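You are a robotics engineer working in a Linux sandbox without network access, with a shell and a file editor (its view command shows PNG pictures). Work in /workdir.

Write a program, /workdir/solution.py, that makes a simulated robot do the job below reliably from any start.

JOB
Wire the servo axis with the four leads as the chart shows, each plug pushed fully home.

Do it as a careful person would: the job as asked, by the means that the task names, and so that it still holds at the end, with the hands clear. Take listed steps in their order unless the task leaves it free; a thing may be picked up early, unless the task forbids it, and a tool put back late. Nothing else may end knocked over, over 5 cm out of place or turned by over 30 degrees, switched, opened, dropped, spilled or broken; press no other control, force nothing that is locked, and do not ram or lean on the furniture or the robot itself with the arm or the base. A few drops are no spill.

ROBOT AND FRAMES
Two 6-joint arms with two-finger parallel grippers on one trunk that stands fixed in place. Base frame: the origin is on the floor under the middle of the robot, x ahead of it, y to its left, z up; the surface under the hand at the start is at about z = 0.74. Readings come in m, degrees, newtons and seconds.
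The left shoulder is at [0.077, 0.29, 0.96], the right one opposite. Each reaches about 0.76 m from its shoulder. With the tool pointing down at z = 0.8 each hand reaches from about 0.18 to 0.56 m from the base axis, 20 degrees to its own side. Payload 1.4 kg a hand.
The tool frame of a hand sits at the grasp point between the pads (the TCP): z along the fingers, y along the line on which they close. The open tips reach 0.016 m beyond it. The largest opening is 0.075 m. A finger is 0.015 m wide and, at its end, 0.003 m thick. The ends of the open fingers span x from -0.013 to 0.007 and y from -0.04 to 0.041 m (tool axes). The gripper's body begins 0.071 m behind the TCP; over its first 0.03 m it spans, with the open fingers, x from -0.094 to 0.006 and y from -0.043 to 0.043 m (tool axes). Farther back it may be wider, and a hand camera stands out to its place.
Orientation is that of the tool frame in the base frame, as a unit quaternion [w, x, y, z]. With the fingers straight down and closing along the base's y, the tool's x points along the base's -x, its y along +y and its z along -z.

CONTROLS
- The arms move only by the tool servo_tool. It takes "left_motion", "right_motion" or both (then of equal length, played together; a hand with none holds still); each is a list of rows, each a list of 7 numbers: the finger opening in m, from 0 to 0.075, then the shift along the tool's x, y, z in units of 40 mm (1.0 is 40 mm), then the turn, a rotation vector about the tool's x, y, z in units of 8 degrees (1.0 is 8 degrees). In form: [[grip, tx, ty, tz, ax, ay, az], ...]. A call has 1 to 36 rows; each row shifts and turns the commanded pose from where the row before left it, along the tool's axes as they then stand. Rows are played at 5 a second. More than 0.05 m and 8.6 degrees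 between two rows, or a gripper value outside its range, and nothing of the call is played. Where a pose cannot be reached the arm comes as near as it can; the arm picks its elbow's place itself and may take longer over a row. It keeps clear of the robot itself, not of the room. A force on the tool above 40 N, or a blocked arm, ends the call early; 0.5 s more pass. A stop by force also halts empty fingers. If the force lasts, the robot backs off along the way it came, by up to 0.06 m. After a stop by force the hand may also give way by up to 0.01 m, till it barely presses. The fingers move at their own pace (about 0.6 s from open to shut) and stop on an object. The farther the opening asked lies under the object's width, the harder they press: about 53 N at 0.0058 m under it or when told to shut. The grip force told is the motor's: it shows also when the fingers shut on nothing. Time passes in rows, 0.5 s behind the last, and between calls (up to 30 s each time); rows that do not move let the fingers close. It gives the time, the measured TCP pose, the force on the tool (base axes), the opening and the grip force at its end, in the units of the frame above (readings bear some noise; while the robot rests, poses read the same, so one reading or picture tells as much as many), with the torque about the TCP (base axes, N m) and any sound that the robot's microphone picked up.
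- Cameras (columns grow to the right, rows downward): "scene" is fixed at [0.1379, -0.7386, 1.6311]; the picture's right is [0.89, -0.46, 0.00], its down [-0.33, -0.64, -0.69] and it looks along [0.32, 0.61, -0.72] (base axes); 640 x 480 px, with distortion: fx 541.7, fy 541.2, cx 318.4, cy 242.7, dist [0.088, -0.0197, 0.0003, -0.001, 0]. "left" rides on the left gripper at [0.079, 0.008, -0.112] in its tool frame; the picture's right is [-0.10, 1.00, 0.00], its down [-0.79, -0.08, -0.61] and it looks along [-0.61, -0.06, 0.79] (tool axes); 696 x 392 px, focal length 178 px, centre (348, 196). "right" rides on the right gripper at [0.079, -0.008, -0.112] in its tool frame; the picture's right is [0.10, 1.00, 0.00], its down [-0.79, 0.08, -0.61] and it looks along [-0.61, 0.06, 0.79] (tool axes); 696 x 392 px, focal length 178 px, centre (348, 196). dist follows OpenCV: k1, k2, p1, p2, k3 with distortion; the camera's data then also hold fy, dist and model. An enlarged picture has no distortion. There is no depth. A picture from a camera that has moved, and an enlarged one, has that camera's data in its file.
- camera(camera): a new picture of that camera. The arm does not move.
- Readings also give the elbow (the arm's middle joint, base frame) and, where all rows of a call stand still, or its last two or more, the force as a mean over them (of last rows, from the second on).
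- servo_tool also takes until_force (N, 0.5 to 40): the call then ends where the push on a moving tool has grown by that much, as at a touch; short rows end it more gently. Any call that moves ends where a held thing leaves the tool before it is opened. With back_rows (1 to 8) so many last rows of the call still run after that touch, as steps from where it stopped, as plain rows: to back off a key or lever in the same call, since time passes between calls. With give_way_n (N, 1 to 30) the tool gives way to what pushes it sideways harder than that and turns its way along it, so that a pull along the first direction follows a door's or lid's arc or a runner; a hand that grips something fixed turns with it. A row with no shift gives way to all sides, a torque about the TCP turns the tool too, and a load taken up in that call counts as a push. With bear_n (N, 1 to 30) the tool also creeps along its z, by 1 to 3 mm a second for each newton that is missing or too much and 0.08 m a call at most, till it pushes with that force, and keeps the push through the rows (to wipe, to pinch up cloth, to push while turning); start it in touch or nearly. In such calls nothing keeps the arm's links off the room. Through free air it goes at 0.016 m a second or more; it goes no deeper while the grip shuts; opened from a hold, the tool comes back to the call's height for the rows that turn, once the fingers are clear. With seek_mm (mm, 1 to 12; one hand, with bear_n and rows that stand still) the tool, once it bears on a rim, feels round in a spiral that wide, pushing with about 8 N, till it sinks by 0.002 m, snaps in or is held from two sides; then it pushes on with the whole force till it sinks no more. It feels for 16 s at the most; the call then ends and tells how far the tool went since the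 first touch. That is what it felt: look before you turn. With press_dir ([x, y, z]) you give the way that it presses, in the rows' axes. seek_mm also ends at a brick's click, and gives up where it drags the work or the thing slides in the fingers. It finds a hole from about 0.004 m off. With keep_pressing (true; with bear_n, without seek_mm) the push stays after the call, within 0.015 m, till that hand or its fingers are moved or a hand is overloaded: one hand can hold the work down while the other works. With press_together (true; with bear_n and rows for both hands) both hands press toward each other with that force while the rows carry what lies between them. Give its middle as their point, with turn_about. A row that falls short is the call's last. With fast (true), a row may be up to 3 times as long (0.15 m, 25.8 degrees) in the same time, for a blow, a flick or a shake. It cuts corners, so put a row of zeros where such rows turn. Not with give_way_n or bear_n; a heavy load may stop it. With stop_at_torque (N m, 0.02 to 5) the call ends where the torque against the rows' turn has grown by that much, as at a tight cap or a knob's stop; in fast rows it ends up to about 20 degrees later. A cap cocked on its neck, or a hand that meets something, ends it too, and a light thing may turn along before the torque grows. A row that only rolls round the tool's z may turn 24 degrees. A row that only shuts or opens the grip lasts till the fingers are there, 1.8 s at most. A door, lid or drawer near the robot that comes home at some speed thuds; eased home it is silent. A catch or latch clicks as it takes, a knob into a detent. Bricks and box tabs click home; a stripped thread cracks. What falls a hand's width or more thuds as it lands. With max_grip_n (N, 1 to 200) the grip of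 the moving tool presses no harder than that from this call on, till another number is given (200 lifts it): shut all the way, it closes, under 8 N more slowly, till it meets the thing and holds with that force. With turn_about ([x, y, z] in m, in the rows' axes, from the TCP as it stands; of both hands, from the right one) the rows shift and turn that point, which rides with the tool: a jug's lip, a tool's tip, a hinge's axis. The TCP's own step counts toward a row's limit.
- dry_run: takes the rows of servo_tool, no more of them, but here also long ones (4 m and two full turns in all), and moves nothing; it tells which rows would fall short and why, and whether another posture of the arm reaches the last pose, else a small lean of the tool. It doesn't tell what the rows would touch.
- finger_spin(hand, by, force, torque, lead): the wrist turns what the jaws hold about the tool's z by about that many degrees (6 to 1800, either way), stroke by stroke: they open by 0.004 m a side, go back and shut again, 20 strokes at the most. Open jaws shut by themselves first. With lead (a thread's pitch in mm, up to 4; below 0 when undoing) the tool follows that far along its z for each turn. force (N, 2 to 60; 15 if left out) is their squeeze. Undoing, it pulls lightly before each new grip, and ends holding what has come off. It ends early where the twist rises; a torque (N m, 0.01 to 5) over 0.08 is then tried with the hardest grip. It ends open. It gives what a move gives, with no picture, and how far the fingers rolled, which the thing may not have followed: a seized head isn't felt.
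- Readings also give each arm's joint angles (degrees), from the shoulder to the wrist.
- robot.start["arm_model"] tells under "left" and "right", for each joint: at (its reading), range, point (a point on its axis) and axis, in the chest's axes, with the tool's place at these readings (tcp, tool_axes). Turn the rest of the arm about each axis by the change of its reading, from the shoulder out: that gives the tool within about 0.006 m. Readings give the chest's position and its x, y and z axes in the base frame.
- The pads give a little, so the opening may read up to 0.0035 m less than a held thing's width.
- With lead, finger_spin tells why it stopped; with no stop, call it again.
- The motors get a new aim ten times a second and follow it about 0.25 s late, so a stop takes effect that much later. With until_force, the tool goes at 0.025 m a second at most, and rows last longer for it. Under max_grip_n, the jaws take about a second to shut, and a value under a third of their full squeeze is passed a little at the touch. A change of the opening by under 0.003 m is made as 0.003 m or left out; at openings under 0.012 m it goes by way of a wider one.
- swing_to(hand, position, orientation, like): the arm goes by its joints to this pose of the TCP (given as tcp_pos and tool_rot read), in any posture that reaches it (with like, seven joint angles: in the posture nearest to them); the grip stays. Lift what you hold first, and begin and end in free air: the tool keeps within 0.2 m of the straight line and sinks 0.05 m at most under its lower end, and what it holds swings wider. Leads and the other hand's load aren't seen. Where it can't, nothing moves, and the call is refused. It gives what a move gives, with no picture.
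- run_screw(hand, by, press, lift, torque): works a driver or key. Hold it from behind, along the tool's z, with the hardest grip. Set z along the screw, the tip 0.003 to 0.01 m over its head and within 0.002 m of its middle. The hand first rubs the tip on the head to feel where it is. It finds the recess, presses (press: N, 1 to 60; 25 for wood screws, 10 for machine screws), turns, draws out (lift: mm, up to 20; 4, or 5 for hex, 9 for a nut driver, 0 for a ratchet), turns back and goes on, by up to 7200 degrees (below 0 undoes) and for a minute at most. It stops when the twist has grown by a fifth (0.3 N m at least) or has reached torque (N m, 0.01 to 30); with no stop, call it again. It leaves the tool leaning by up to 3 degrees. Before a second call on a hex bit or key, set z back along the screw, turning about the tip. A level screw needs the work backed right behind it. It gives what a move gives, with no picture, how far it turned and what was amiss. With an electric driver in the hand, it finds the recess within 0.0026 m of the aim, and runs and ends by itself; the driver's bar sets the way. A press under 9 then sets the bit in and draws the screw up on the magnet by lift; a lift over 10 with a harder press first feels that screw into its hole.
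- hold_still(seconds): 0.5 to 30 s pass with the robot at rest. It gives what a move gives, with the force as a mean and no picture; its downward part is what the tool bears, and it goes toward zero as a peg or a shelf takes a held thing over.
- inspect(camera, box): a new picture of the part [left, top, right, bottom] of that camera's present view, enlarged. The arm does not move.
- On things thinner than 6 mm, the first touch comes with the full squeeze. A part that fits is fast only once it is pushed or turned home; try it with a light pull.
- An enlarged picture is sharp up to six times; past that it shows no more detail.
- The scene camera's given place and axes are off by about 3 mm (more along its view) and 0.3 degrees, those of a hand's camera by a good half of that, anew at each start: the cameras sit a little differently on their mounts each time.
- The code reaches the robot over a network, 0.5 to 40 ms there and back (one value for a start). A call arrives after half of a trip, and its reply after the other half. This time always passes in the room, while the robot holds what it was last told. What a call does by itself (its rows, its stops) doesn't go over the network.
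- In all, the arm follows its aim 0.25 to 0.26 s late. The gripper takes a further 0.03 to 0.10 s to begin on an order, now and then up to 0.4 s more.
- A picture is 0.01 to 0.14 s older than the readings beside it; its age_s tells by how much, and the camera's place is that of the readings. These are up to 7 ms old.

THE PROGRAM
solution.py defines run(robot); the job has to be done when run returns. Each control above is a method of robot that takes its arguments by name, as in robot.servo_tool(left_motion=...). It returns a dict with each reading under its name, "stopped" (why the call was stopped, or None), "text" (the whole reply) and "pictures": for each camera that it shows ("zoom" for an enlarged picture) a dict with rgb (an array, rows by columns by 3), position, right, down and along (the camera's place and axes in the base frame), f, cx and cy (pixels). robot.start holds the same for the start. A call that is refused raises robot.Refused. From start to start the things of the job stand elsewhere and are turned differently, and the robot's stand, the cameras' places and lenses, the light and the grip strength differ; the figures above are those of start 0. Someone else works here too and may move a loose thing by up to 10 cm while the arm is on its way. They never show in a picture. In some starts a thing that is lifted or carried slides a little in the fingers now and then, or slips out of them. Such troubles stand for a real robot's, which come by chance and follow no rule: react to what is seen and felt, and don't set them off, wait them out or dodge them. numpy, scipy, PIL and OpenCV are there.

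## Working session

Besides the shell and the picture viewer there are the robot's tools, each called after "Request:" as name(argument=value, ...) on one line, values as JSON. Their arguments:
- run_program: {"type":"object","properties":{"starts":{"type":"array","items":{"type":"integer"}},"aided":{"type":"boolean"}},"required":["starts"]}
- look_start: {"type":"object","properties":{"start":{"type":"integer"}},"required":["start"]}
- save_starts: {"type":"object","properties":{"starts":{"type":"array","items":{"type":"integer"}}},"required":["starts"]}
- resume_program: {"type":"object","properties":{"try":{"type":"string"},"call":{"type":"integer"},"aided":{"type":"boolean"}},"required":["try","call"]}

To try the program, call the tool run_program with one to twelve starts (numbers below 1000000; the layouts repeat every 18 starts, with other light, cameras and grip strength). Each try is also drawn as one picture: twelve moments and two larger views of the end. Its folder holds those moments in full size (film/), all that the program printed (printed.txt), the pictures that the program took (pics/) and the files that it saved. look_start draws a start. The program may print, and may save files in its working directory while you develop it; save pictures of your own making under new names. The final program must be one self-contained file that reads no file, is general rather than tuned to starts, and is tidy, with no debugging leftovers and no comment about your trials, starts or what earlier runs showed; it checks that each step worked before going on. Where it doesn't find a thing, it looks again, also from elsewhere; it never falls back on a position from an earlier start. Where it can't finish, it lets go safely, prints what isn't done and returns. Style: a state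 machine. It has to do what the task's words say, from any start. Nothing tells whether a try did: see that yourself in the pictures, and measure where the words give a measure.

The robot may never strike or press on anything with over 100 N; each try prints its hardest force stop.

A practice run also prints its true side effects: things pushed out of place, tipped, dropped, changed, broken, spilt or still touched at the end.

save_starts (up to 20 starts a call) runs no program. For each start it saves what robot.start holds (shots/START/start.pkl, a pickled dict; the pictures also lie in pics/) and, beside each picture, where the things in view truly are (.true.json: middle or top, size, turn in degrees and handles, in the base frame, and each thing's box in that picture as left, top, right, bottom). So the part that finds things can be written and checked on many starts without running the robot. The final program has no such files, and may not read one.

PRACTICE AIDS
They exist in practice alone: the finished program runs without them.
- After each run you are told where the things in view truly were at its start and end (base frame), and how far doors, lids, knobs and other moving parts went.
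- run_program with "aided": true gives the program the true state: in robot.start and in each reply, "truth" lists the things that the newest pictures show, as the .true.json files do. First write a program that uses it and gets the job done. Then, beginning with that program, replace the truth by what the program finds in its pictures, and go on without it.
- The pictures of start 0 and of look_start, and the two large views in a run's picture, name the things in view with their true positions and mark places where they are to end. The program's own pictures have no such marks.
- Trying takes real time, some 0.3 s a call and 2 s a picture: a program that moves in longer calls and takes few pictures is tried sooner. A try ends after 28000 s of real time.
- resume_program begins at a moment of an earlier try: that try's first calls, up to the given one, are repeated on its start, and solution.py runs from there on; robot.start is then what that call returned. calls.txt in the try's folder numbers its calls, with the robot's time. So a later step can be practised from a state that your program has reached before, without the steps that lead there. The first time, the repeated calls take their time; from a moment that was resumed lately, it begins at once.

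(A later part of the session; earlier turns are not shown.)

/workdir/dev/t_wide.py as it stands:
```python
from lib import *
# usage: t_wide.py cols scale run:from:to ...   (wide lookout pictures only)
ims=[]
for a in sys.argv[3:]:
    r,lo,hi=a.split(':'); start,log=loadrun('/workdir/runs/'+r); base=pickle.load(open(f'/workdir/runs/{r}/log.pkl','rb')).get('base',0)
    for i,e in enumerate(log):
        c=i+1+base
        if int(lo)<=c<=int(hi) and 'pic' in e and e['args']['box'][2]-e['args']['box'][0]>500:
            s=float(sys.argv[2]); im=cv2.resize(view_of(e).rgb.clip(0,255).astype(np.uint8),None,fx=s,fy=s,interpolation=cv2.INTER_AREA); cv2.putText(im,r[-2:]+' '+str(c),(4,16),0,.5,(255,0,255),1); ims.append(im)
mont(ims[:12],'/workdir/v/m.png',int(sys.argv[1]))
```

Request:
run_program(starts=[152,170,188,206,224,242,260,278,296,54,63,66], aided=true)

```text
start 152: the program ran to its end; ended at 772 s after 427 calls; force stops 1, the hardest at 40 N; side effects: none; picture: runs/039_start152/film.png
truly, at the start (base frame, m): red power lead middle [0.552, 0.244, 0.746]; red plug middle [0.451, 0.288, 0.748], turned 3.0 degrees; red plug middle [0.541, 0.293, 0.748], turned 3.0 degrees; green network lead middle [0.476, 0.289, 0.743]; green plug middle [0.439, 0.39, 0.747], turned 1.0 degrees; green plug middle [0.529, 0.392, 0.747], turned 1.0 degrees; yellow encoder lead middle [0.394, -0.368, 0.743]; yellow plug middle [0.34, -0.466, 0.747], turned 175.0 degrees; yellow plug middle [0.429, -0.474, 0.747], turned 175.0 degrees; orange motor lead middle [0.634, -0.313, 0.745]; orange plug middle [0.658, -0.39, 0.75], turned -158.0 degrees; orange plug middle [0.742, -0.356, 0.75], turned -158.0 degrees
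truly, at the end (base frame, m): red power lead middle [0.491, 0.094, 0.764]; red plug middle [0.513, 0.008, 0.785], turned -96.0 degrees; red plug middle [0.516, 0.192, 0.785], turned -90.0 degrees; green network lead middle [0.53, 0.263, 0.745]; green plug middle [0.459, 0.297, 0.747], turned -132.0 degrees; green plug middle [0.409, 0.292, 0.747], turned -120.0 degrees; yellow encoder lead middle [0.394, -0.368, 0.743]; yellow plug middle [0.34, -0.466, 0.747], turned 175.0 degrees; yellow plug middle [0.429, -0.474, 0.747], turned 175.0 degrees; orange motor lead middle [0.634, -0.313, 0.745]; orange plug middle [0.658, -0.39, 0.75], turned -158.0 degrees; orange plug middle [0.742, -0.356, 0.75], turned -158.0 degrees; wiring chart middle [0.788, 0.022, 0.873], turned -87.0 degrees
Traceback (most recent call last):
  File "solution.py", line 2078, in run
    state = state()
  File "solution.py", line 2024, in g
    if _time.time() - T0 > globals().get('WATCHDOG', 1900): raise RuntimeError('watchdog')
                                                            ^^^^^^^^^^^^^^^^^^^^^^^^^^^^^^
RuntimeError: watchdog

done 3 real 1304s setbacks 13 grip check grip find put_down put_down put_down put_down put_down put_down put_down put_down put_down

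start 170: the program ran to its end; ended at 764 s after 375 calls; force stops 0; side effects: none; picture: runs/039_start170/film.png
truly, at the start (base frame, m): red power lead middle [0.552, 0.244, 0.746]; red plug middle [0.451, 0.288, 0.748], turned 3.0 degrees; red plug middle [0.541, 0.293, 0.748], turned 3.0 degrees; green network lead middle [0.476, 0.289, 0.743]; green plug middle [0.439, 0.39, 0.747], turned 1.0 degrees; green plug middle [0.529, 0.392, 0.747], turned 1.0 degrees; yellow encoder lead middle [0.394, -0.368, 0.743]; yellow plug middle [0.34, -0.466, 0.747], turned 175.0 degrees; yellow plug middle [0.429, -0.474, 0.747], turned 175.0 degrees; orange motor lead middle [0.634, -0.313, 0.745]; orange plug middle [0.658, -0.39, 0.75], turned -158.0 degrees; orange plug middle [0.742, -0.356, 0.75], turned -158.0 degrees
truly, at the end (base frame, m): red power lead middle [0.493, 0.091, 0.763]; red plug middle [0.516, 0.007, 0.785], turned -90.0 degrees; red plug middle [0.515, 0.192, 0.785], turned -89.0 degrees; green network lead middle [0.436, -0.01, 0.772]; green plug middle [0.516, -0.035, 0.785], turned -94.0 degrees; green plug middle [0.508, 0.003, 0.756], turned -22.0 degrees; yellow encoder lead middle [0.394, -0.368, 0.743]; yellow plug middle [0.34, -0.466, 0.747], turned 175.0 degrees; yellow plug middle [0.429, -0.474, 0.747], turned 175.0 degrees; orange motor lead middle [0.634, -0.313, 0.745]; orange plug middle [0.658, -0.39, 0.75], turned -158.0 degrees; orange plug middle [0.742, -0.356, 0.75], turned -158.0 degrees; wiring chart middle [0.788, 0.022, 0.873], turned -87.0 degrees
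Traceback (most recent call last):
  File "solution.py", line 2078, in run
    state = state()
  File "solution.py", line 2024, in g
    if _time.time() - T0 > globals().get('WATCHDOG', 1900): raise RuntimeError('watchdog')
                                                            ^^^^^^^^^^^^^^^^^^^^^^^^^^^^^^
RuntimeError: watchdog

done 3 real 1348s setbacks 8 push check check check find find find find

start 188: the program ran to its end; ended at 714 s after 367 calls; force stops 1, the hardest at 46 N; side effects: rig red lead b is still touched; rig red lead is still touched; picture: runs/039_start188/film.png
truly, at the start (base frame, m): red power lead middle [0.552, 0.244, 0.746]; red plug middle [0.451, 0.288, 0.748], turned 3.0 degrees; red plug middle [0.541, 0.293, 0.748], turned 3.0 degrees; green network lead middle [0.476, 0.289, 0.743]; green plug middle [0.439, 0.39, 0.747], turned 1.0 degrees; green plug middle [0.529, 0.392, 0.747], turned 1.0 degrees; yellow encoder lead middle [0.394, -0.368, 0.743]; yellow plug middle [0.34, -0.466, 0.747], turned 175.0 degrees; yellow plug middle [0.429, -0.474, 0.747], turned 175.0 degrees; orange motor lead middle [0.634, -0.313, 0.745]; orange plug middle [0.658, -0.39, 0.75], turned -158.0 degrees; orange plug middle [0.742, -0.356, 0.75], turned -158.0 degrees
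truly, at the end (base frame, m): red power lead middle [0.449, 0.091, 0.753]; red plug middle [0.516, 0.007, 0.785], turned -90.0 degrees; red plug middle [0.427, 0.163, 0.753], turned -118.0 degrees; green network lead middle [0.36, 0.249, 0.747]; green plug middle [0.453, 0.22, 0.747], turned -115.0 degrees; green plug middle [0.382, 0.121, 0.747], turned -136.0 degrees; yellow encoder lead middle [0.394, -0.368, 0.743]; yellow plug middle [0.34, -0.466, 0.747], turned 175.0 degrees; yellow plug middle [0.429, -0.474, 0.747], turned 175.0 degrees; orange motor lead middle [0.634, -0.313, 0.745]; orange plug middle [0.658, -0.39, 0.75], turned -158.0 degrees; orange plug middle [0.742, -0.356, 0.75], turned -158.0 degrees; wiring chart middle [0.788, 0.022, 0.873], turned -87.0 degrees
Traceback (most recent call last):
  File "solution.py", line 2078, in run
    state = state()
  File "solution.py", line 2099, in tip_over
    FAKE[0] -= 1; return _to(self)
                         ~~~^^^^^^
  File "solution.py", line 2024, in g
    if _time.time() - T0 > globals().get('WATCHDOG', 1900): raise RuntimeError('watchdog')
                                                            ^^^^^^^^^^^^^^^^^^^^^^^^^^^^^^
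RuntimeError: watchdog

done 3 real 1313s setbacks 10 put_down put_down put_down put_down put_down put_down put_down find put_down put_down

start 206: the program ran to its end; ended at 497 s after 268 calls; force stops 0; side effects: none; picture: runs/039_start206/film.png
truly, at the start (base frame, m): red power lead middle [0.552, 0.244, 0.746]; red plug middle [0.451, 0.288, 0.748], turned 3.0 degrees; red plug middle [0.541, 0.293, 0.748], turned 3.0 degrees; green network lead middle [0.476, 0.289, 0.743]; green plug middle [0.439, 0.39, 0.747], turned 1.0 degrees; green plug middle [0.529, 0.392, 0.747], turned 1.0 degrees; yellow encoder lead middle [0.394, -0.368, 0.743]; yellow plug middle [0.34, -0.466, 0.747], turned 175.0 degrees; yellow plug middle [0.429, -0.474, 0.747], turned 175.0 degrees; orange motor lead middle [0.634, -0.313, 0.745]; orange plug middle [0.658, -0.39, 0.75], turned -158.0 degrees; orange plug middle [0.742, -0.356, 0.75], turned -158.0 degrees
truly, at the end (base frame, m): red power lead middle [0.491, 0.065, 0.759]; red plug middle [0.516, 0.007, 0.785], turned -90.0 degrees; red plug middle [0.417, 0.106, 0.753], turned 49.0 degrees; green network lead middle [0.417, 0.025, 0.768]; green plug middle [0.517, 0.072, 0.785], turned -90.0 degrees; green plug middle [0.517, -0.036, 0.785], turned -90.0 degrees; yellow encoder lead middle [0.394, -0.368, 0.743]; yellow plug middle [0.34, -0.466, 0.747], turned 175.0 degrees; yellow plug middle [0.429, -0.474, 0.747], turned 175.0 degrees; orange motor lead middle [0.634, -0.313, 0.745]; orange plug middle [0.658, -0.39, 0.75], turned -158.0 degrees; orange plug middle [0.742, -0.356, 0.75], turned -158.0 degrees
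Not done: the red lead was not seen home in supply OUT.
done 3 real 804s setbacks 14 grip grip grip find drag find drag grip grip grip find drag find drag

start 224: the program ran to its end; ended at 775 s after 390 calls; force stops 1, the hardest at 40 N; side effects: rig green lead a is still touched; picture: runs/039_start224/film.png
truly, at the start (base frame, m): red power lead middle [0.552, 0.244, 0.746]; red plug middle [0.451, 0.288, 0.748], turned 3.0 degrees; red plug middle [0.541, 0.293, 0.748], turned 3.0 degrees; green network lead middle [0.476, 0.289, 0.743]; green plug middle [0.439, 0.39, 0.747], turned 1.0 degrees; green plug middle [0.529, 0.392, 0.747], turned 1.0 degrees; yellow encoder lead middle [0.394, -0.368, 0.743]; yellow plug middle [0.34, -0.466, 0.747], turned 175.0 degrees; yellow plug middle [0.429, -0.474, 0.747], turned 175.0 degrees; orange motor lead middle [0.634, -0.313, 0.745]; orange plug middle [0.658, -0.39, 0.75], turned -158.0 degrees; orange plug middle [0.742, -0.356, 0.75], turned -158.0 degrees
truly, at the end (base frame, m): red power lead middle [0.492, 0.09, 0.765]; red plug middle [0.514, 0.007, 0.785], turned -92.0 degrees; green network lead middle [0.433, -0.026, 0.765]; green plug middle [0.518, -0.036, 0.785], turned -90.0 degrees; green plug middle [0.512, -0.008, 0.747], turned -23.0 degrees; yellow encoder lead middle [0.394, -0.368, 0.743]; yellow plug middle [0.34, -0.466, 0.747], turned 175.0 degrees; yellow plug middle [0.429, -0.474, 0.747], turned 175.0 degrees; orange motor lead middle [0.634, -0.313, 0.745]; orange plug middle [0.658, -0.39, 0.75], turned -158.0 degrees; orange plug middle [0.742, -0.356, 0.75], turned -158.0 degrees; wiring chart middle [0.788, 0.022, 0.873], turned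 -87.0 degrees
Traceback (most recent call last):
  File "solution.py", line 2078, in run
    state = state()
  File "solution.py", line 2028, in g
    r = f(self, *a, **k)
  File "solution.py", line 2024, in g
    if _time.time() - T0 > globals().get('WATCHDOG', 1900): raise RuntimeError('watchdog')
                                                            ^^^^^^^^^^^^^^^^^^^^^^^^^^^^^^
RuntimeError: watchdog

done 3 real 1337s setbacks 10 check grip grip grip find enter align put_down put_down check

start 242: the program ran to its end; ended at 732 s after 391 calls; force stops 0; side effects: none; picture: runs/039_start242/film.png
truly, at the start (base frame, m): red power lead middle [0.552, 0.244, 0.746]; red plug middle [0.451, 0.288, 0.748], turned 3.0 degrees; red plug middle [0.541, 0.293, 0.748], turned 3.0 degrees; green network lead middle [0.476, 0.289, 0.743]; green plug middle [0.439, 0.39, 0.747], turned 1.0 degrees; green plug middle [0.529, 0.392, 0.747], turned 1.0 degrees; yellow encoder lead middle [0.394, -0.368, 0.743]; yellow plug middle [0.34, -0.466, 0.747], turned 175.0 degrees; yellow plug middle [0.429, -0.474, 0.747], turned 175.0 degrees; orange motor lead middle [0.634, -0.313, 0.745]; orange plug middle [0.658, -0.39, 0.75], turned -158.0 degrees; orange plug middle [0.742, -0.356, 0.75], turned -158.0 degrees
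truly, at the end (base frame, m): red power lead middle [0.455, 0.118, 0.765]; red plug middle [0.515, 0.007, 0.785], turned -92.0 degrees; green network lead middle [0.387, 0.174, 0.756]; green plug middle [0.455, 0.159, 0.749], turned 34.0 degrees; green plug middle [0.467, 0.097, 0.747], turned -90.0 degrees; yellow encoder lead middle [0.394, -0.368, 0.743]; yellow plug middle [0.34, -0.466, 0.747], turned 175.0 degrees; yellow plug middle [0.429, -0.474, 0.747], turned 175.0 degrees; orange motor lead middle [0.634, -0.313, 0.745]; orange plug middle [0.658, -0.39, 0.75], turned -158.0 degrees; orange plug middle [0.742, -0.356, 0.75], turned -158.0 degrees; wiring chart middle [0.788, 0.022, 0.873], turned -87.0 degrees
Traceback (most recent call last):
  File "solution.py", line 2078, in run
    state = state()
  File "solution.py", line 2024, in g
    if _time.time() - T0 > globals().get('WATCHDOG', 1900): raise RuntimeError('watchdog')
                                                            ^^^^^^^^^^^^^^^^^^^^^^^^^^^^^^
RuntimeError: watchdog

done 2 real 1300s setbacks 17 align grip grip grip find find drag find grip grip grip reach find grip enter align check

start 260: the program ran to its end; ended at 724 s after 367 calls; force stops 0; side effects: none; picture: runs/039_start260/film.png
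truly, at the start (base frame, m): red power lead middle [0.552, 0.244, 0.746]; red plug middle [0.451, 0.288, 0.748], turned 3.0 degrees; red plug middle [0.541, 0.293, 0.748], turned 3.0 degrees; green network lead middle [0.476, 0.289, 0.743]; green plug middle [0.439, 0.39, 0.747], turned 1.0 degrees; green plug middle [0.529, 0.392, 0.747], turned 1.0 degrees; yellow encoder lead middle [0.394, -0.368, 0.743]; yellow plug middle [0.34, -0.466, 0.747], turned 175.0 degrees; yellow plug middle [0.429, -0.474, 0.747], turned 175.0 degrees; orange motor lead middle [0.634, -0.313, 0.745]; orange plug middle [0.658, -0.39, 0.75], turned -158.0 degrees; orange plug middle [0.742, -0.356, 0.75], turned -158.0 degrees
truly, at the end (base frame, m): red power lead middle [0.491, 0.067, 0.76]; red plug middle [0.516, 0.007, 0.785], turned -90.0 degrees; red plug middle [0.419, 0.105, 0.751], turned 33.0 degrees; green network lead middle [0.418, 0.027, 0.768]; green plug middle [0.517, 0.072, 0.785], turned -90.0 degrees; green plug middle [0.517, -0.036, 0.785], turned -90.0 degrees; yellow encoder lead middle [0.394, -0.368, 0.743]; yellow plug middle [0.34, -0.466, 0.747], turned 175.0 degrees; yellow plug middle [0.429, -0.474, 0.747], turned 175.0 degrees; orange motor lead middle [0.634, -0.313, 0.745]; orange plug middle [0.658, -0.39, 0.75], turned -158.0 degrees; orange plug middle [0.742, -0.356, 0.75], turned -158.0 degrees; wiring chart middle [0.788, 0.022, 0.873], turned -87.0 degrees
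Traceback (most recent call last):
  File "solution.py", line 2078, in run
    state = state()
  File "solution.py", line 2024, in g
    if _time.time() - T0 > globals().get('WATCHDOG', 1900): raise RuntimeError('watchdog')
                                                            ^^^^^^^^^^^^^^^^^^^^^^^^^^^^^^
RuntimeError: watchdog

done 3 real 1302s setbacks 10 put_down put_down put_down put_down put_down put_down put_down put_down put_down put_down

start 278: the program ran to its end; ended at 779 s after 398 calls; force stops 1, the hardest at 40 N; side effects: none; picture: runs/039_start278/film.png
truly, at the start (base frame, m): red power lead middle [0.552, 0.244, 0.746]; red plug middle [0.451, 0.288, 0.748], turned 3.0 degrees; red plug middle [0.541, 0.293, 0.748], turned 3.0 degrees; green network lead middle [0.476, 0.289, 0.743]; green plug middle [0.439, 0.39, 0.747], turned 1.0 degrees; green plug middle [0.529, 0.392, 0.747], turned 1.0 degrees; yellow encoder lead middle [0.394, -0.368, 0.743]; yellow plug middle [0.34, -0.466, 0.747], turned 175.0 degrees; yellow plug middle [0.429, -0.474, 0.747], turned 175.0 degrees; orange motor lead middle [0.634, -0.313, 0.745]; orange plug middle [0.658, -0.39, 0.75], turned -158.0 degrees; orange plug middle [0.742, -0.356, 0.75], turned -158.0 degrees
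truly, at the end (base frame, m): red power lead middle [0.492, 0.101, 0.765]; red plug middle [0.514, 0.008, 0.784], turned -92.0 degrees; green network lead middle [0.432, -0.001, 0.756]; green plug middle [0.516, -0.035, 0.784], turned -92.0 degrees; green plug middle [0.513, 0.06, 0.747], turned -20.0 degrees; yellow encoder lead middle [0.394, -0.368, 0.743]; yellow plug middle [0.34, -0.466, 0.747], turned 175.0 degrees; yellow plug middle [0.429, -0.474, 0.747], turned 175.0 degrees; orange motor lead middle [0.634, -0.313, 0.745]; orange plug middle [0.658, -0.39, 0.75], turned -158.0 degrees; orange plug middle [0.742, -0.356, 0.75], turned -158.0 degrees; wiring chart middle [0.788, 0.022, 0.873], turned -87.0 degrees
Traceback (most recent call last):
  File "solution.py", line 2078, in run
    state = state()
  File "solution.py", line 2024, in g
    if _time.time() - T0 > globals().get('WATCHDOG', 1900): raise RuntimeError('watchdog')
                                                            ^^^^^^^^^^^^^^^^^^^^^^^^^^^^^^
RuntimeError: watchdog

done 3 real 1306s setbacks 17 grip grip grip find drag find grip grip check align check put_down find find find drag find

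start 296: the program ran to its end; ended at 757 s after 406 calls; force stops 0; side effects: none; picture: runs/039_start296/film.png
truly, at the start (base frame, m): red power lead middle [0.552, 0.244, 0.746]; red plug middle [0.451, 0.288, 0.748], turned 3.0 degrees; red plug middle [0.541, 0.293, 0.748], turned 3.0 degrees; green network lead middle [0.476, 0.289, 0.743]; green plug middle [0.439, 0.39, 0.747], turned 1.0 degrees; green plug middle [0.529, 0.392, 0.747], turned 1.0 degrees; yellow encoder lead middle [0.394, -0.368, 0.743]; yellow plug middle [0.34, -0.466, 0.747], turned 175.0 degrees; yellow plug middle [0.429, -0.474, 0.747], turned 175.0 degrees; orange motor lead middle [0.634, -0.313, 0.745]; orange plug middle [0.658, -0.39, 0.75], turned -158.0 degrees; orange plug middle [0.742, -0.356, 0.75], turned -158.0 degrees
truly, at the end (base frame, m): red power lead middle [0.487, 0.074, 0.755]; red plug middle [0.513, 0.008, 0.785], turned -93.0 degrees; red plug middle [0.435, 0.156, 0.748], turned 0.0 degrees; green network lead middle [0.438, -0.01, 0.783]; green plug middle [0.517, -0.036, 0.785], turned -90.0 degrees; green plug middle [0.515, 0.023, 0.754], turned -14.0 degrees; yellow encoder lead middle [0.394, -0.368, 0.743]; yellow plug middle [0.34, -0.466, 0.747], turned 175.0 degrees; yellow plug middle [0.429, -0.474, 0.747], turned 175.0 degrees; orange motor lead middle [0.634, -0.313, 0.745]; orange plug middle [0.658, -0.39, 0.75], turned -158.0 degrees; orange plug middle [0.742, -0.356, 0.75], turned -158.0 degrees; wiring chart middle [0.788, 0.022, 0.873], turned -87.0 degrees
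Traceback (most recent call last):
  File "solution.py", line 2078, in run
    state = state()
  File "solution.py", line 2024, in g
    if _time.time() - T0 > globals().get('WATCHDOG', 1900): raise RuntimeError('watchdog')
                                                            ^^^^^^^^^^^^^^^^^^^^^^^^^^^^^^
RuntimeError: watchdog

done 2 real 1305s setbacks 15 put_down put_down put_down put_down put_down put_down put_down align put_down enter align put_down put_down put_down check

start 54: the program ran to its end; ended at 600 s after 331 calls; force stops 0; side effects: none; picture: runs/039_start54/film.png
truly, at the start (base frame, m): green network lead middle [0.396, 0.279, 0.743]; green plug middle [0.375, 0.391, 0.747], turned -13.0 degrees; green plug middle [0.463, 0.371, 0.747], turned -13.0 degrees; yellow encoder lead middle [0.437, -0.272, 0.744]; yellow plug middle [0.4, -0.351, 0.747], turned 171.0 degrees; yellow plug middle [0.468, -0.384, 0.747], turned 171.0 degrees; orange motor lead middle [0.659, -0.407, 0.745]; orange plug middle [0.601, -0.471, 0.75], turned 143.0 degrees; orange plug middle [0.673, -0.525, 0.75], turned 143.0 degrees
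truly, at the end (base frame, m): red power lead middle [0.417, 0.097, 0.786]; red plug middle [0.466, 0.192, 0.785], turned -89.0 degrees; red plug middle [0.466, 0.007, 0.785], turned -92.0 degrees; green network lead middle [0.368, 0.019, 0.763]; green plug middle [0.467, 0.072, 0.785], turned -90.0 degrees; green plug middle [0.467, -0.036, 0.785], turned -90.0 degrees; yellow encoder lead middle [0.437, -0.272, 0.744]; yellow plug middle [0.4, -0.351, 0.747], turned 171.0 degrees; yellow plug middle [0.468, -0.384, 0.747], turned 171.0 degrees; orange motor lead middle [0.659, -0.407, 0.745]; orange plug middle [0.601, -0.471, 0.75], turned 143.0 degrees; orange plug middle [0.673, -0.525, 0.75], turned 143.0 degrees
done 4 real 1003s setbacks 5 reach reach put_down put_down put_down

start 63: the program ran to its end; ended at 724 s after 369 calls; force stops 0; side effects: rig green lead b is still touched; rig green lead is still touched; picture: runs/039_start63/film.png
truly, at the start (base frame, m): red power lead middle [0.601, 0.341, 0.744]; red plug middle [0.532, 0.429, 0.748], turned 14.0 degrees; red plug middle [0.619, 0.451, 0.748], turned 14.0 degrees; green network lead middle [0.412, 0.292, 0.743]; green plug middle [0.323, 0.362, 0.747], turned 28.0 degrees; green plug middle [0.402, 0.405, 0.747], turned 28.0 degrees; yellow encoder lead middle [0.376, -0.241, 0.743]; yellow plug middle [0.365, -0.352, 0.747], turned -162.0 degrees; yellow plug middle [0.451, -0.324, 0.747], turned -162.0 degrees; orange motor lead middle [0.565, -0.348, 0.745]; orange plug middle [0.54, -0.457, 0.75], turned -169.0 degrees; orange plug middle [0.628, -0.441, 0.75], turned -170.0 degrees
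truly, at the end (base frame, m): red power lead middle [0.592, 0.333, 0.744]; red plug middle [0.497, 0.403, 0.748], turned 26.0 degrees; red plug middle [0.621, 0.453, 0.748], turned 9.0 degrees; green network lead middle [0.395, 0.053, 0.783]; green plug middle [0.467, -0.036, 0.785], turned -92.0 degrees; green plug middle [0.431, 0.071, 0.788], turned -91.0 degrees; yellow encoder lead middle [0.376, -0.241, 0.743]; yellow plug middle [0.365, -0.352, 0.747], turned -162.0 degrees; yellow plug middle [0.451, -0.324, 0.747], turned -162.0 degrees; orange motor lead middle [0.565, -0.348, 0.745]; orange plug middle [0.54, -0.457, 0.75], turned -169.0 degrees; orange plug middle [0.628, -0.441, 0.75], turned -170.0 degrees; wiring chart middle [0.778, 0.067, 0.873], turned -93.0 degrees
Traceback (most recent call last):
  File "solution.py", line 2078, in run
    state = state()
  File "solution.py", line 2024, in g
    if _time.time() - T0 > globals().get('WATCHDOG', 1900): raise RuntimeError('watchdog')
                                                            ^^^^^^^^^^^^^^^^^^^^^^^^^^^^^^
RuntimeError: watchdog

done 1 real 1313s setbacks 14 put_down put_down put_down put_down put_down grip grip grip find drag find put_down put_down put_down

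start 66: the program ran to its end; ended at 722 s after 386 calls; force stops 0; side effects: none; picture: runs/039_start66/film.png
truly, at the start (base frame, m): red power lead middle [0.58, 0.269, 0.744]; red plug middle [0.544, 0.352, 0.748], turned 10.0 degrees; red plug middle [0.633, 0.367, 0.748], turned 10.0 degrees; green network lead middle [0.386, 0.233, 0.743]; green plug middle [0.338, 0.336, 0.747], turned 1.0 degrees; green plug middle [0.428, 0.338, 0.747], turned 2.0 degrees; yellow encoder lead middle [0.567, -0.419, 0.743]; yellow plug middle [0.47, -0.473, 0.747], turned 143.0 degrees; yellow plug middle [0.542, -0.527, 0.747], turned 143.0 degrees; orange motor lead middle [0.664, -0.387, 0.745]; orange plug middle [0.632, -0.492, 0.75], turned -177.0 degrees; orange plug middle [0.722, -0.487, 0.75], turned -177.0 degrees
truly, at the end (base frame, m): red power lead middle [0.379, 0.11, 0.774]; red plug middle [0.466, 0.192, 0.785], turned -90.0 degrees; red plug middle [0.466, 0.007, 0.785], turned -90.0 degrees; green network lead middle [0.381, 0.021, 0.767]; green plug middle [0.467, -0.036, 0.785], turned -91.0 degrees; green plug middle [0.467, 0.072, 0.785], turned -90.0 degrees; yellow encoder lead middle [0.567, -0.419, 0.743]; yellow plug middle [0.47, -0.473, 0.747], turned 143.0 degrees; yellow plug middle [0.542, -0.527, 0.747], turned 143.0 degrees; orange motor lead middle [0.664, -0.387, 0.745]; orange plug middle [0.632, -0.492, 0.75], turned -177.0 degrees; orange plug middle [0.722, -0.487, 0.75], turned -177.0 degrees
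done 4 real 1218s setbacks 9 put_down put_down put_down align put_down align put_down put_down put_down
```

```bash
cd /workdir && python3 dev/sm.py 039 | cut -c1-330; cd dev; sed -i "s/r'(SHIFT_GRIP) /r'(SHIFT_GRIP|TIP_OVER) /; s/03\[3-9\]_start/039_start/" t_side.py; python3 t_side.py
```

```text
039_start152
<None ['head pan, tilt: [0.0, 48.0]']><None ['head pan, tilt: [0.0, 48.0]']><None ['head pan, tilt: [0.0, 48.0]']><None ['head pan, tilt: [0.0, 48.0]']><None ['head pan, tilt: [0.0, 48.0]']><None ['head pan, tilt: [0.0, 48.0]']><None ['head pan, tilt: [0.0, 48.0]']><None ['head pan, tilt: [0.0, 48.0]']><None ['head pan, tilt: [0
  drive IN@35: F<None ['head pan, tilt: [0.0, 48.0]']>t
  drive 24 V@40:r<None ['head pan, tilt: [0.0, 48.0]']><None ['head pan, tilt: [0.0, 48.0]']><None ['head pan, tilt: [0.0, 48.0]']>g<None ['head pan, tilt: [0.0, 48.0]']><None ['head pan, tilt: [0.0, 48.0]']>D<None ['head pan, tilt: [0.0, 48.0]']><None ['head pan, tilt: [0.0, 48.0]']>l<None ['head pan, tilt: [0.0, 48.0]']><None 
  drive IN@51: F<None ['head pan, tilt: [0.0, 48.0]']>r<None ['head pan, tilt: [0.0, 48.0]']><None ['head pan, tilt: [0.0, 48.0]']><None ['head pan, tilt: [0.0, 48.0]']><None ['head pan, tilt: [0.0, 48.0]']><None ['head pan, tilt: [0.0, 48.0]']>g<None ['head pan, tilt: [0.0, 48.0]']><None ['head pan, tilt: [0.0, 48.0]']><None ['
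  controller NET@92: F<None ['head pan, tilt: [0.0, 48.0]']>r<None ['head pan, tilt: [0.0, 48.0]']><None ['head pan, tilt: [0.0, 48.0]']>g<None ['head pan, tilt: [0.0, 48.0]']><None ['head pan, tilt: [0.0, 48.0]']>D<None ['head pan, tilt: [0.0, 48.0]']><None ['head pan, tilt: [0.0, 48.0]']>S<None ['head pan, tilt: [0.0, 48.0]']>
  drive 24 V@128: F<None ['head pan, tilt: [0.0, 48.0]']>r<None ['head pan, tilt: [0.0, 48.0]']><None ['head pan, tilt: [0.0, 48.0]']><None ['head pan, tilt: [0.0, 48.0]']>g<None ['head pan, tilt: [0.0, 48.0]']><None ['head pan, tilt: [0.0, 48.0]']><None ['head pan, tilt: [0.0, 48.0]']><None ['head pan, tilt: [0.0, 48.0]']> aE<N
  supply OUT@158: F<None ['head pan, tilt: [0.0, 48.0]']>r<None ['head pan, tilt: [0.0, 48.0]']><None ['head pan, tilt: [0.0, 48.0]']>g<None ['head pan, tilt: [0.0, 48.0]']>[fingers did not close on plu]l<None ['head pan, tilt: [0.0, 48.0]']><None ['head pan, tilt: [0.0, 48.0]']> F<None ['head pan, tilt: [0.0, 48.0]']>r<None ['h
  drive IN@237: F<None ['head pan, tilt: [0.0, 48.0]']>r<None ['head pan, tilt: [0.0, 48.0]']><None ['head pan, tilt: [0.0, 48.0]']><None ['head pan, tilt: [0.0, 48.0]']>g<None ['head pan, tilt: [0.0, 48.0]']>[fingers did not close on plu]l<None ['head pan, tilt: [0.0, 48.0]']><None ['head pan, tilt: [0.0, 48.0]']> F<None ['head
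039_start170
  drive IN@35: Ft
  drive 24 V@40:rgDl Ft
  drive IN@50: FrgDSg aE2P5 ok c-0.25
  controller NET@91: FrgDSg aE2P4 ok c-0.5
  drive 24 V@128: Frg aE5P[plug did not snap home]7b ok c3.5[plug is not fully home] REGRIPP3 ok c-0.0
  supply OUT@192: FrgD<None ['heard: pop']><None ['heard: pop']>Sl FrgDSg aE2P3 ok c0.5 c1.02.01.75[plug has come out]
  drive IN@247: Frg aE2P3 ok c-0.0 c3.02.01.25[plug has come out]
  controller NET@280: F[no plug to take hold of] DRAGHAUL<stopped in row 24 (left hand): the f>l F[no plug to take hold of] DRAGHAULl F[no plug to take hold of] DRAGHAULl F[no plug to take hold of] TRACEBACK
039_start188
  drive IN@35: Ft
  drive 24 V@40:rgDl Ft
  drive IN@50: FrgDSg aE2P3 ok c-0.5
  controller NET@89: FrgDSg aE2P3 ok c-0.0
  drive 24 V@123: Frg aE2P3 ok c-0.25
  supply OUT@155: FrgDTIP_OVERl FrgD<stopped in row 16 (left hand): the f><None ['heard: pop']>TIP_OVERl FrgDTIP_OVERl FrgDTIP_OVERl FrgD[plug was laid down again]TIP_OVERl FrgD[plug was laid down again]TIP_OVERl FrgD[plug was laid down again]TIP_OVERl FrgD[plug was laid down again]TIP_OVERl FrgD[plug was laid down again]TIP_OVE
039_start206
  drive IN@35: Ft
  drive 24 V@40:rgDl Ft
  drive IN@52: FrgDSg aE2P3 ok c-0.75
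  controller NET@89: FrgDSgDSg aE2P4 ok c-0.25
  drive 24 V@134: Frg aE2P3 ok c-0.0
  supply OUT@166: FrgDTIP_OVERl Frg[fingers did not close on plu]l Frg[fingers did not close on plu]l Frg[fingers did not close on plu]l F[no plug to take hold of] DRAG[fingers did not close on cab]l F[no plug to take hold of] DRAG[no cable to take hold of] Frg[fingers did not close on plu]l Frg[fingers did not close on plu]l Fr
039_start224
  drive IN@35: Ft
  drive 24 V@40:rgDl Ft
  drive IN@51: FrgDSg aE2P3 ok c1.251.01.0[plug is not fully home] REGRIPP5 ok c-0.25
  controller NET@112: FrgDSg aE2P3 ok c-0.5
  drive 24 V@146: Frg aE3P5 ok c-0.25
  supply OUT@182: Frg<stopped in row 1 (left hand): the fo>DTIP_OVERl FrgDSl<None ['heard: pop']> F<None ['heard: pop']>rg[fingers did not close on plu]l Frg[fingers did not close on plu]l Frg[fingers did not close on plu]l F[no plug to take hold of] DRAGHAULl FrgDSgDSg aE[nose did not go in]11b a[plug has to be taken anew]D[plu
  drive IN@357: Frg aE3P TRACEBACK
039_start242
  drive IN@35: Ft
  drive 24 V@40:rgDl Ft
  drive IN@50: FrgDSg aE2P3 ok c-0.0
  controller NET@90: FrgDSg a[plug has slid in fingers]DSg aE2P4 ok c-0.75
  drive 24 V@141: Frg aE2P3 ok c-0.25
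  supply OUT@171: Frg[fingers did not close on plu]l Frg[fingers did not close on plu]l Frg[fingers did not close on plu]l F[no plug to take hold of] DRAGHAUL<stopped in row 10 (left hand): the f>l F[no plug to take hold of] DRAG[fingers did not close on cab]l F[no plug to take hold of] DRAGHAULl Frg[fingers did not close on plu
  drive IN@382: Fr TRACEBACK
039_start260
  drive IN@35: Ft
  drive 24 V@40:rgDl Ft
  drive IN@50: FrgDSg aE2P3 ok c-0.25
  controller NET@86: FrgDSg aE2P4 ok c-0.25
  drive 24 V@123: Frg aE2P3 ok c-0.5
  supply OUT@152: FrgDTIP_OVERl FrgDTIP_OVERl FrgDTIP_OVERl FrgDTIP_OVERl FrgD[plug was laid down again]TIP_OVERl FrgD[plug was laid down again]TIP_OVERl FrgD[plug was laid down again]TIP_OVERl FrgD[plug was laid down again]TIP_OVERl FrgD[plug was laid down again]TIP_OVERl FrgD[plug was laid down again]TIP_OVERl FrgD[plug was la
039_start278
  drive IN@35: Ft
  drive 24 V@40:rgDl Ft
  drive IN@51: FrgDSg aE2P3 ok c-0.5
  controller NET@88: FrgDSg aE2P3 ok c0.25
  drive 24 V@123: Frg aE2P3 ok c-0.25
  supply OUT@153: Frg<stopped in row 1 (left hand): the fo>DTIP_OVERl FrgD<None ['heard: pop']>Sl F<None ['heard: pop']>rgDSl Frg[fingers did not close on plu]l Frg[fingers did not close on plu]l Frg[fingers did not close on plu]l F[no plug to take hold of] DRAG[fingers did not close on cab]l F[no plug to take hold of] DRAGHAULl
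  drive IN@304: Frg a[plug has slid in fingers]DSg aE2P3 ok c-0.5 c2.752.09.25[plug has come out]
  controller NET@350: FrgD[plug did not get to free tab]l F[no plug to take hold of] DRAGHAUL<stopped in row 11 (left hand): the f>l F[no plug to take hold of] DRAGHAULl F[no plug to take hold of] DRAG[fingers did not close on cab]l F[no plug to take hold of] TRACEBACK
039_start296
  drive IN@35: Ft
  drive 24 V@40:rgDl Ft
  drive IN@50: FrgDSg aE2P3 ok c-0.5
  controller NET@92: FrgDSg aE2P3 ok c-0.5
  drive 24 V@128: Frg aE2P3 ok c-0.25
  supply OUT@158: FrgD<None ['heard: pop']>Sl F<None ['heard: pop']>rgDSl FrgDSl FrgDSl FrgD[plug was laid down again]Sl FrgD[plug was laid down again]Sl FrgD[plug was laid down again]Sl FrgD[plug was laid down again]Sl FrgD[plug was laid down again]Sl FrgD[plug was laid down again]Sl FrgD[plug was laid down again]Sg a[plug has 
  drive IN@375: Frg aE2P3 ok TRACEBACK
039_start54
  drive IN@35: FrgDTIP_OVERl FrgDTIP_OVERl FrgDTIP_OVERl Fr[fingers did not get down]l Fr[fingers did not get down]l FrgDTIP_OVERl FrgD[plug was laid down again]TIP_OVERl FrgD[plug was laid down again]TIP_OVERl FrgD[plug was laid down again]TIP_OVERl Frg aE2P3 ok c-0.5
  controller NET@212: Frg aE2P3 ok c-0.5
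  drive 24 V@239: FtrgDl Frg aE2P3 ok c-0.75
  supply OUT@282: FrgDSg aE2P4 ok c0.25 c-0.25 c-0.0 c-0.0
039_start63
  drive IN@35: FrgDTIP_OVERl FrgDTIP_OVERl FrgDTIP_OVERl FrgDTIP_OVERl FrgD[plug was laid down again]TIP_OVERl FrgD[plug was laid down again]TIP_OVERl FrgD[plug was laid down again]TIP_OVERl FrgD[plug was laid down again]Sl FrgD[plug was laid down again]Sg aE2P3 ok c-0.5
  controller NET@205: FrgDTIP_OVERl FrgDTIP_OVERl FrgDTIP_OVERl FrgDTIP_OVERl Frg[fingers did not close on plu]l Frg[fingers did not close on plu]l Frg[fingers did not close on plu]l F[no plug to take hold of] DRAG[fingers did not close on cab]l F[no plug to take hold of] DRAGHAULl FrgD[plug was laid down again]Sl FrgD[plug was 
039_start66
  drive IN@35: FrgDTIP_OVERl FrgDTIP_OVERl FrgDTIP_OVERl FrgDTIP_OVERl FrgD[plug was laid down again]TIP_OVERl FrgD[plug was laid down again]TIP_OVERl FrgD[plug was laid down again]TIP_OVERl Frg aE2P3 ok c-0.0
  controller NET@183: FrgDSl FrgDSl FrgDSg a[plug has slid in fingers]DSgD[plug was laid down again]Sg a[plug has to be taken anew]D[plug was laid down again]Sl FrgD[plug was laid down again]Sl FrgD[plug was laid down again]Sg aE2P3 ok c-0.0
  drive 24 V@299: FtrgDl Frg aE2P3 ok c-0.5
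  supply OUT@342: FrgDSg aE2P4 ok c-0.0 c-0.0 c-0.0 c-0.25
039_start152  IN@261 g lean54 ->h-164 r90
039_start188 OUT@168 r lean53 ->h154 r81 | OUT@187 r lean52 ->h97 r90 | OUT@203 r lean-52 ->h72 r88 | OUT@219 r lean-53 ->h64 r89 | OUT@234 r lean57 ->h112 r90 | OUT@249 r lean54 ->h82 r89 | OUT@263 r lean55 ->h56 r102 | OUT@278 r lean-53 ->h42 r96 | OUT@293 r lean-53 ->h45 r90 | OUT@309 r lean-53 ->h39 r91 | OUT@326 r lean57 ->h104 r91 | OUT@352 r lean-53 ->h56 r90
039_start206 OUT@179 r lean52 ->h140 r-35
039_start224 OUT@194 r lean53 ->h151 r-30
039_start260 OUT@163 r lean53 ->h159 r90 | OUT@179 r lean53 ->h156 r90 | OUT@194 r lean52 ->h135 r126 | OUT@210 r lean52 ->h121 r109 | OUT@225 r lean52 ->h130 r96 | OUT@240 r lean53 ->h135 r93 | OUT@254 r lean52 ->h115 r94 | OUT@269 r lean53 ->h148 r91 | OUT@286 r lean52 ->h134 r92 | OUT@303 r lean52 ->h111 r93 | OUT@318 r lean52 ->h149 r90 | OUT@335 r lean52 ->h118 r90 | OUT@350 r lean52 ->h125 r91
039_start278 OUT@167 r lean53 ->h164 r-28
039_start54  IN@48 g lean55 ->h53 r-0 |  IN@64 g lean-54 ->h42 r-0 |  IN@81 g lean54 ->h-21 r-1 |  IN@118 g lean-56 ->h69 r0 |  IN@140 g lean54 ->h-33 r0 |  IN@159 g lean-56 ->h2 r-0 |  IN@179 g lean54 ->h41 r-0
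039_start63  IN@47 g lean56 ->h52 r-0 |  IN@63 g lean-50 ->h51 r-0 |  IN@79 g lean58 ->h-6 r-1 |  IN@95 g lean-51 ->h41 r1 |  IN@111 g lean54 ->h-84 r-0 |  IN@134 g lean54 ->h-170 r90 |  IN@151 g lean52 ->h19 r-24 | NET@217 g lean53 ->h108 r75 | NET@234 g lean53 ->h74 r66 | NET@251 g lean-51 ->h97 r66 | NET@265 g lean53 ->h62 r72
039_start66  IN@50 g lean52 ->h56 r-0 |  IN@66 g lean-56 ->h56 r0 |  IN@81 g lean53 ->h-52 r-1 |  IN@97 g lean-58 ->h3 r-1 |  IN@113 g lean53 ->h-82 r-0 |  IN@130 g lean-56 ->h74 r-1 |  IN@148 g lean54 ->h-34 r0
```

```bash
cd /workdir/dev && python3 t_wide.py 4 0.7 039_start152:35:100 039_start170:35:130 039_start206:35:110
```

```text
(no output)
```

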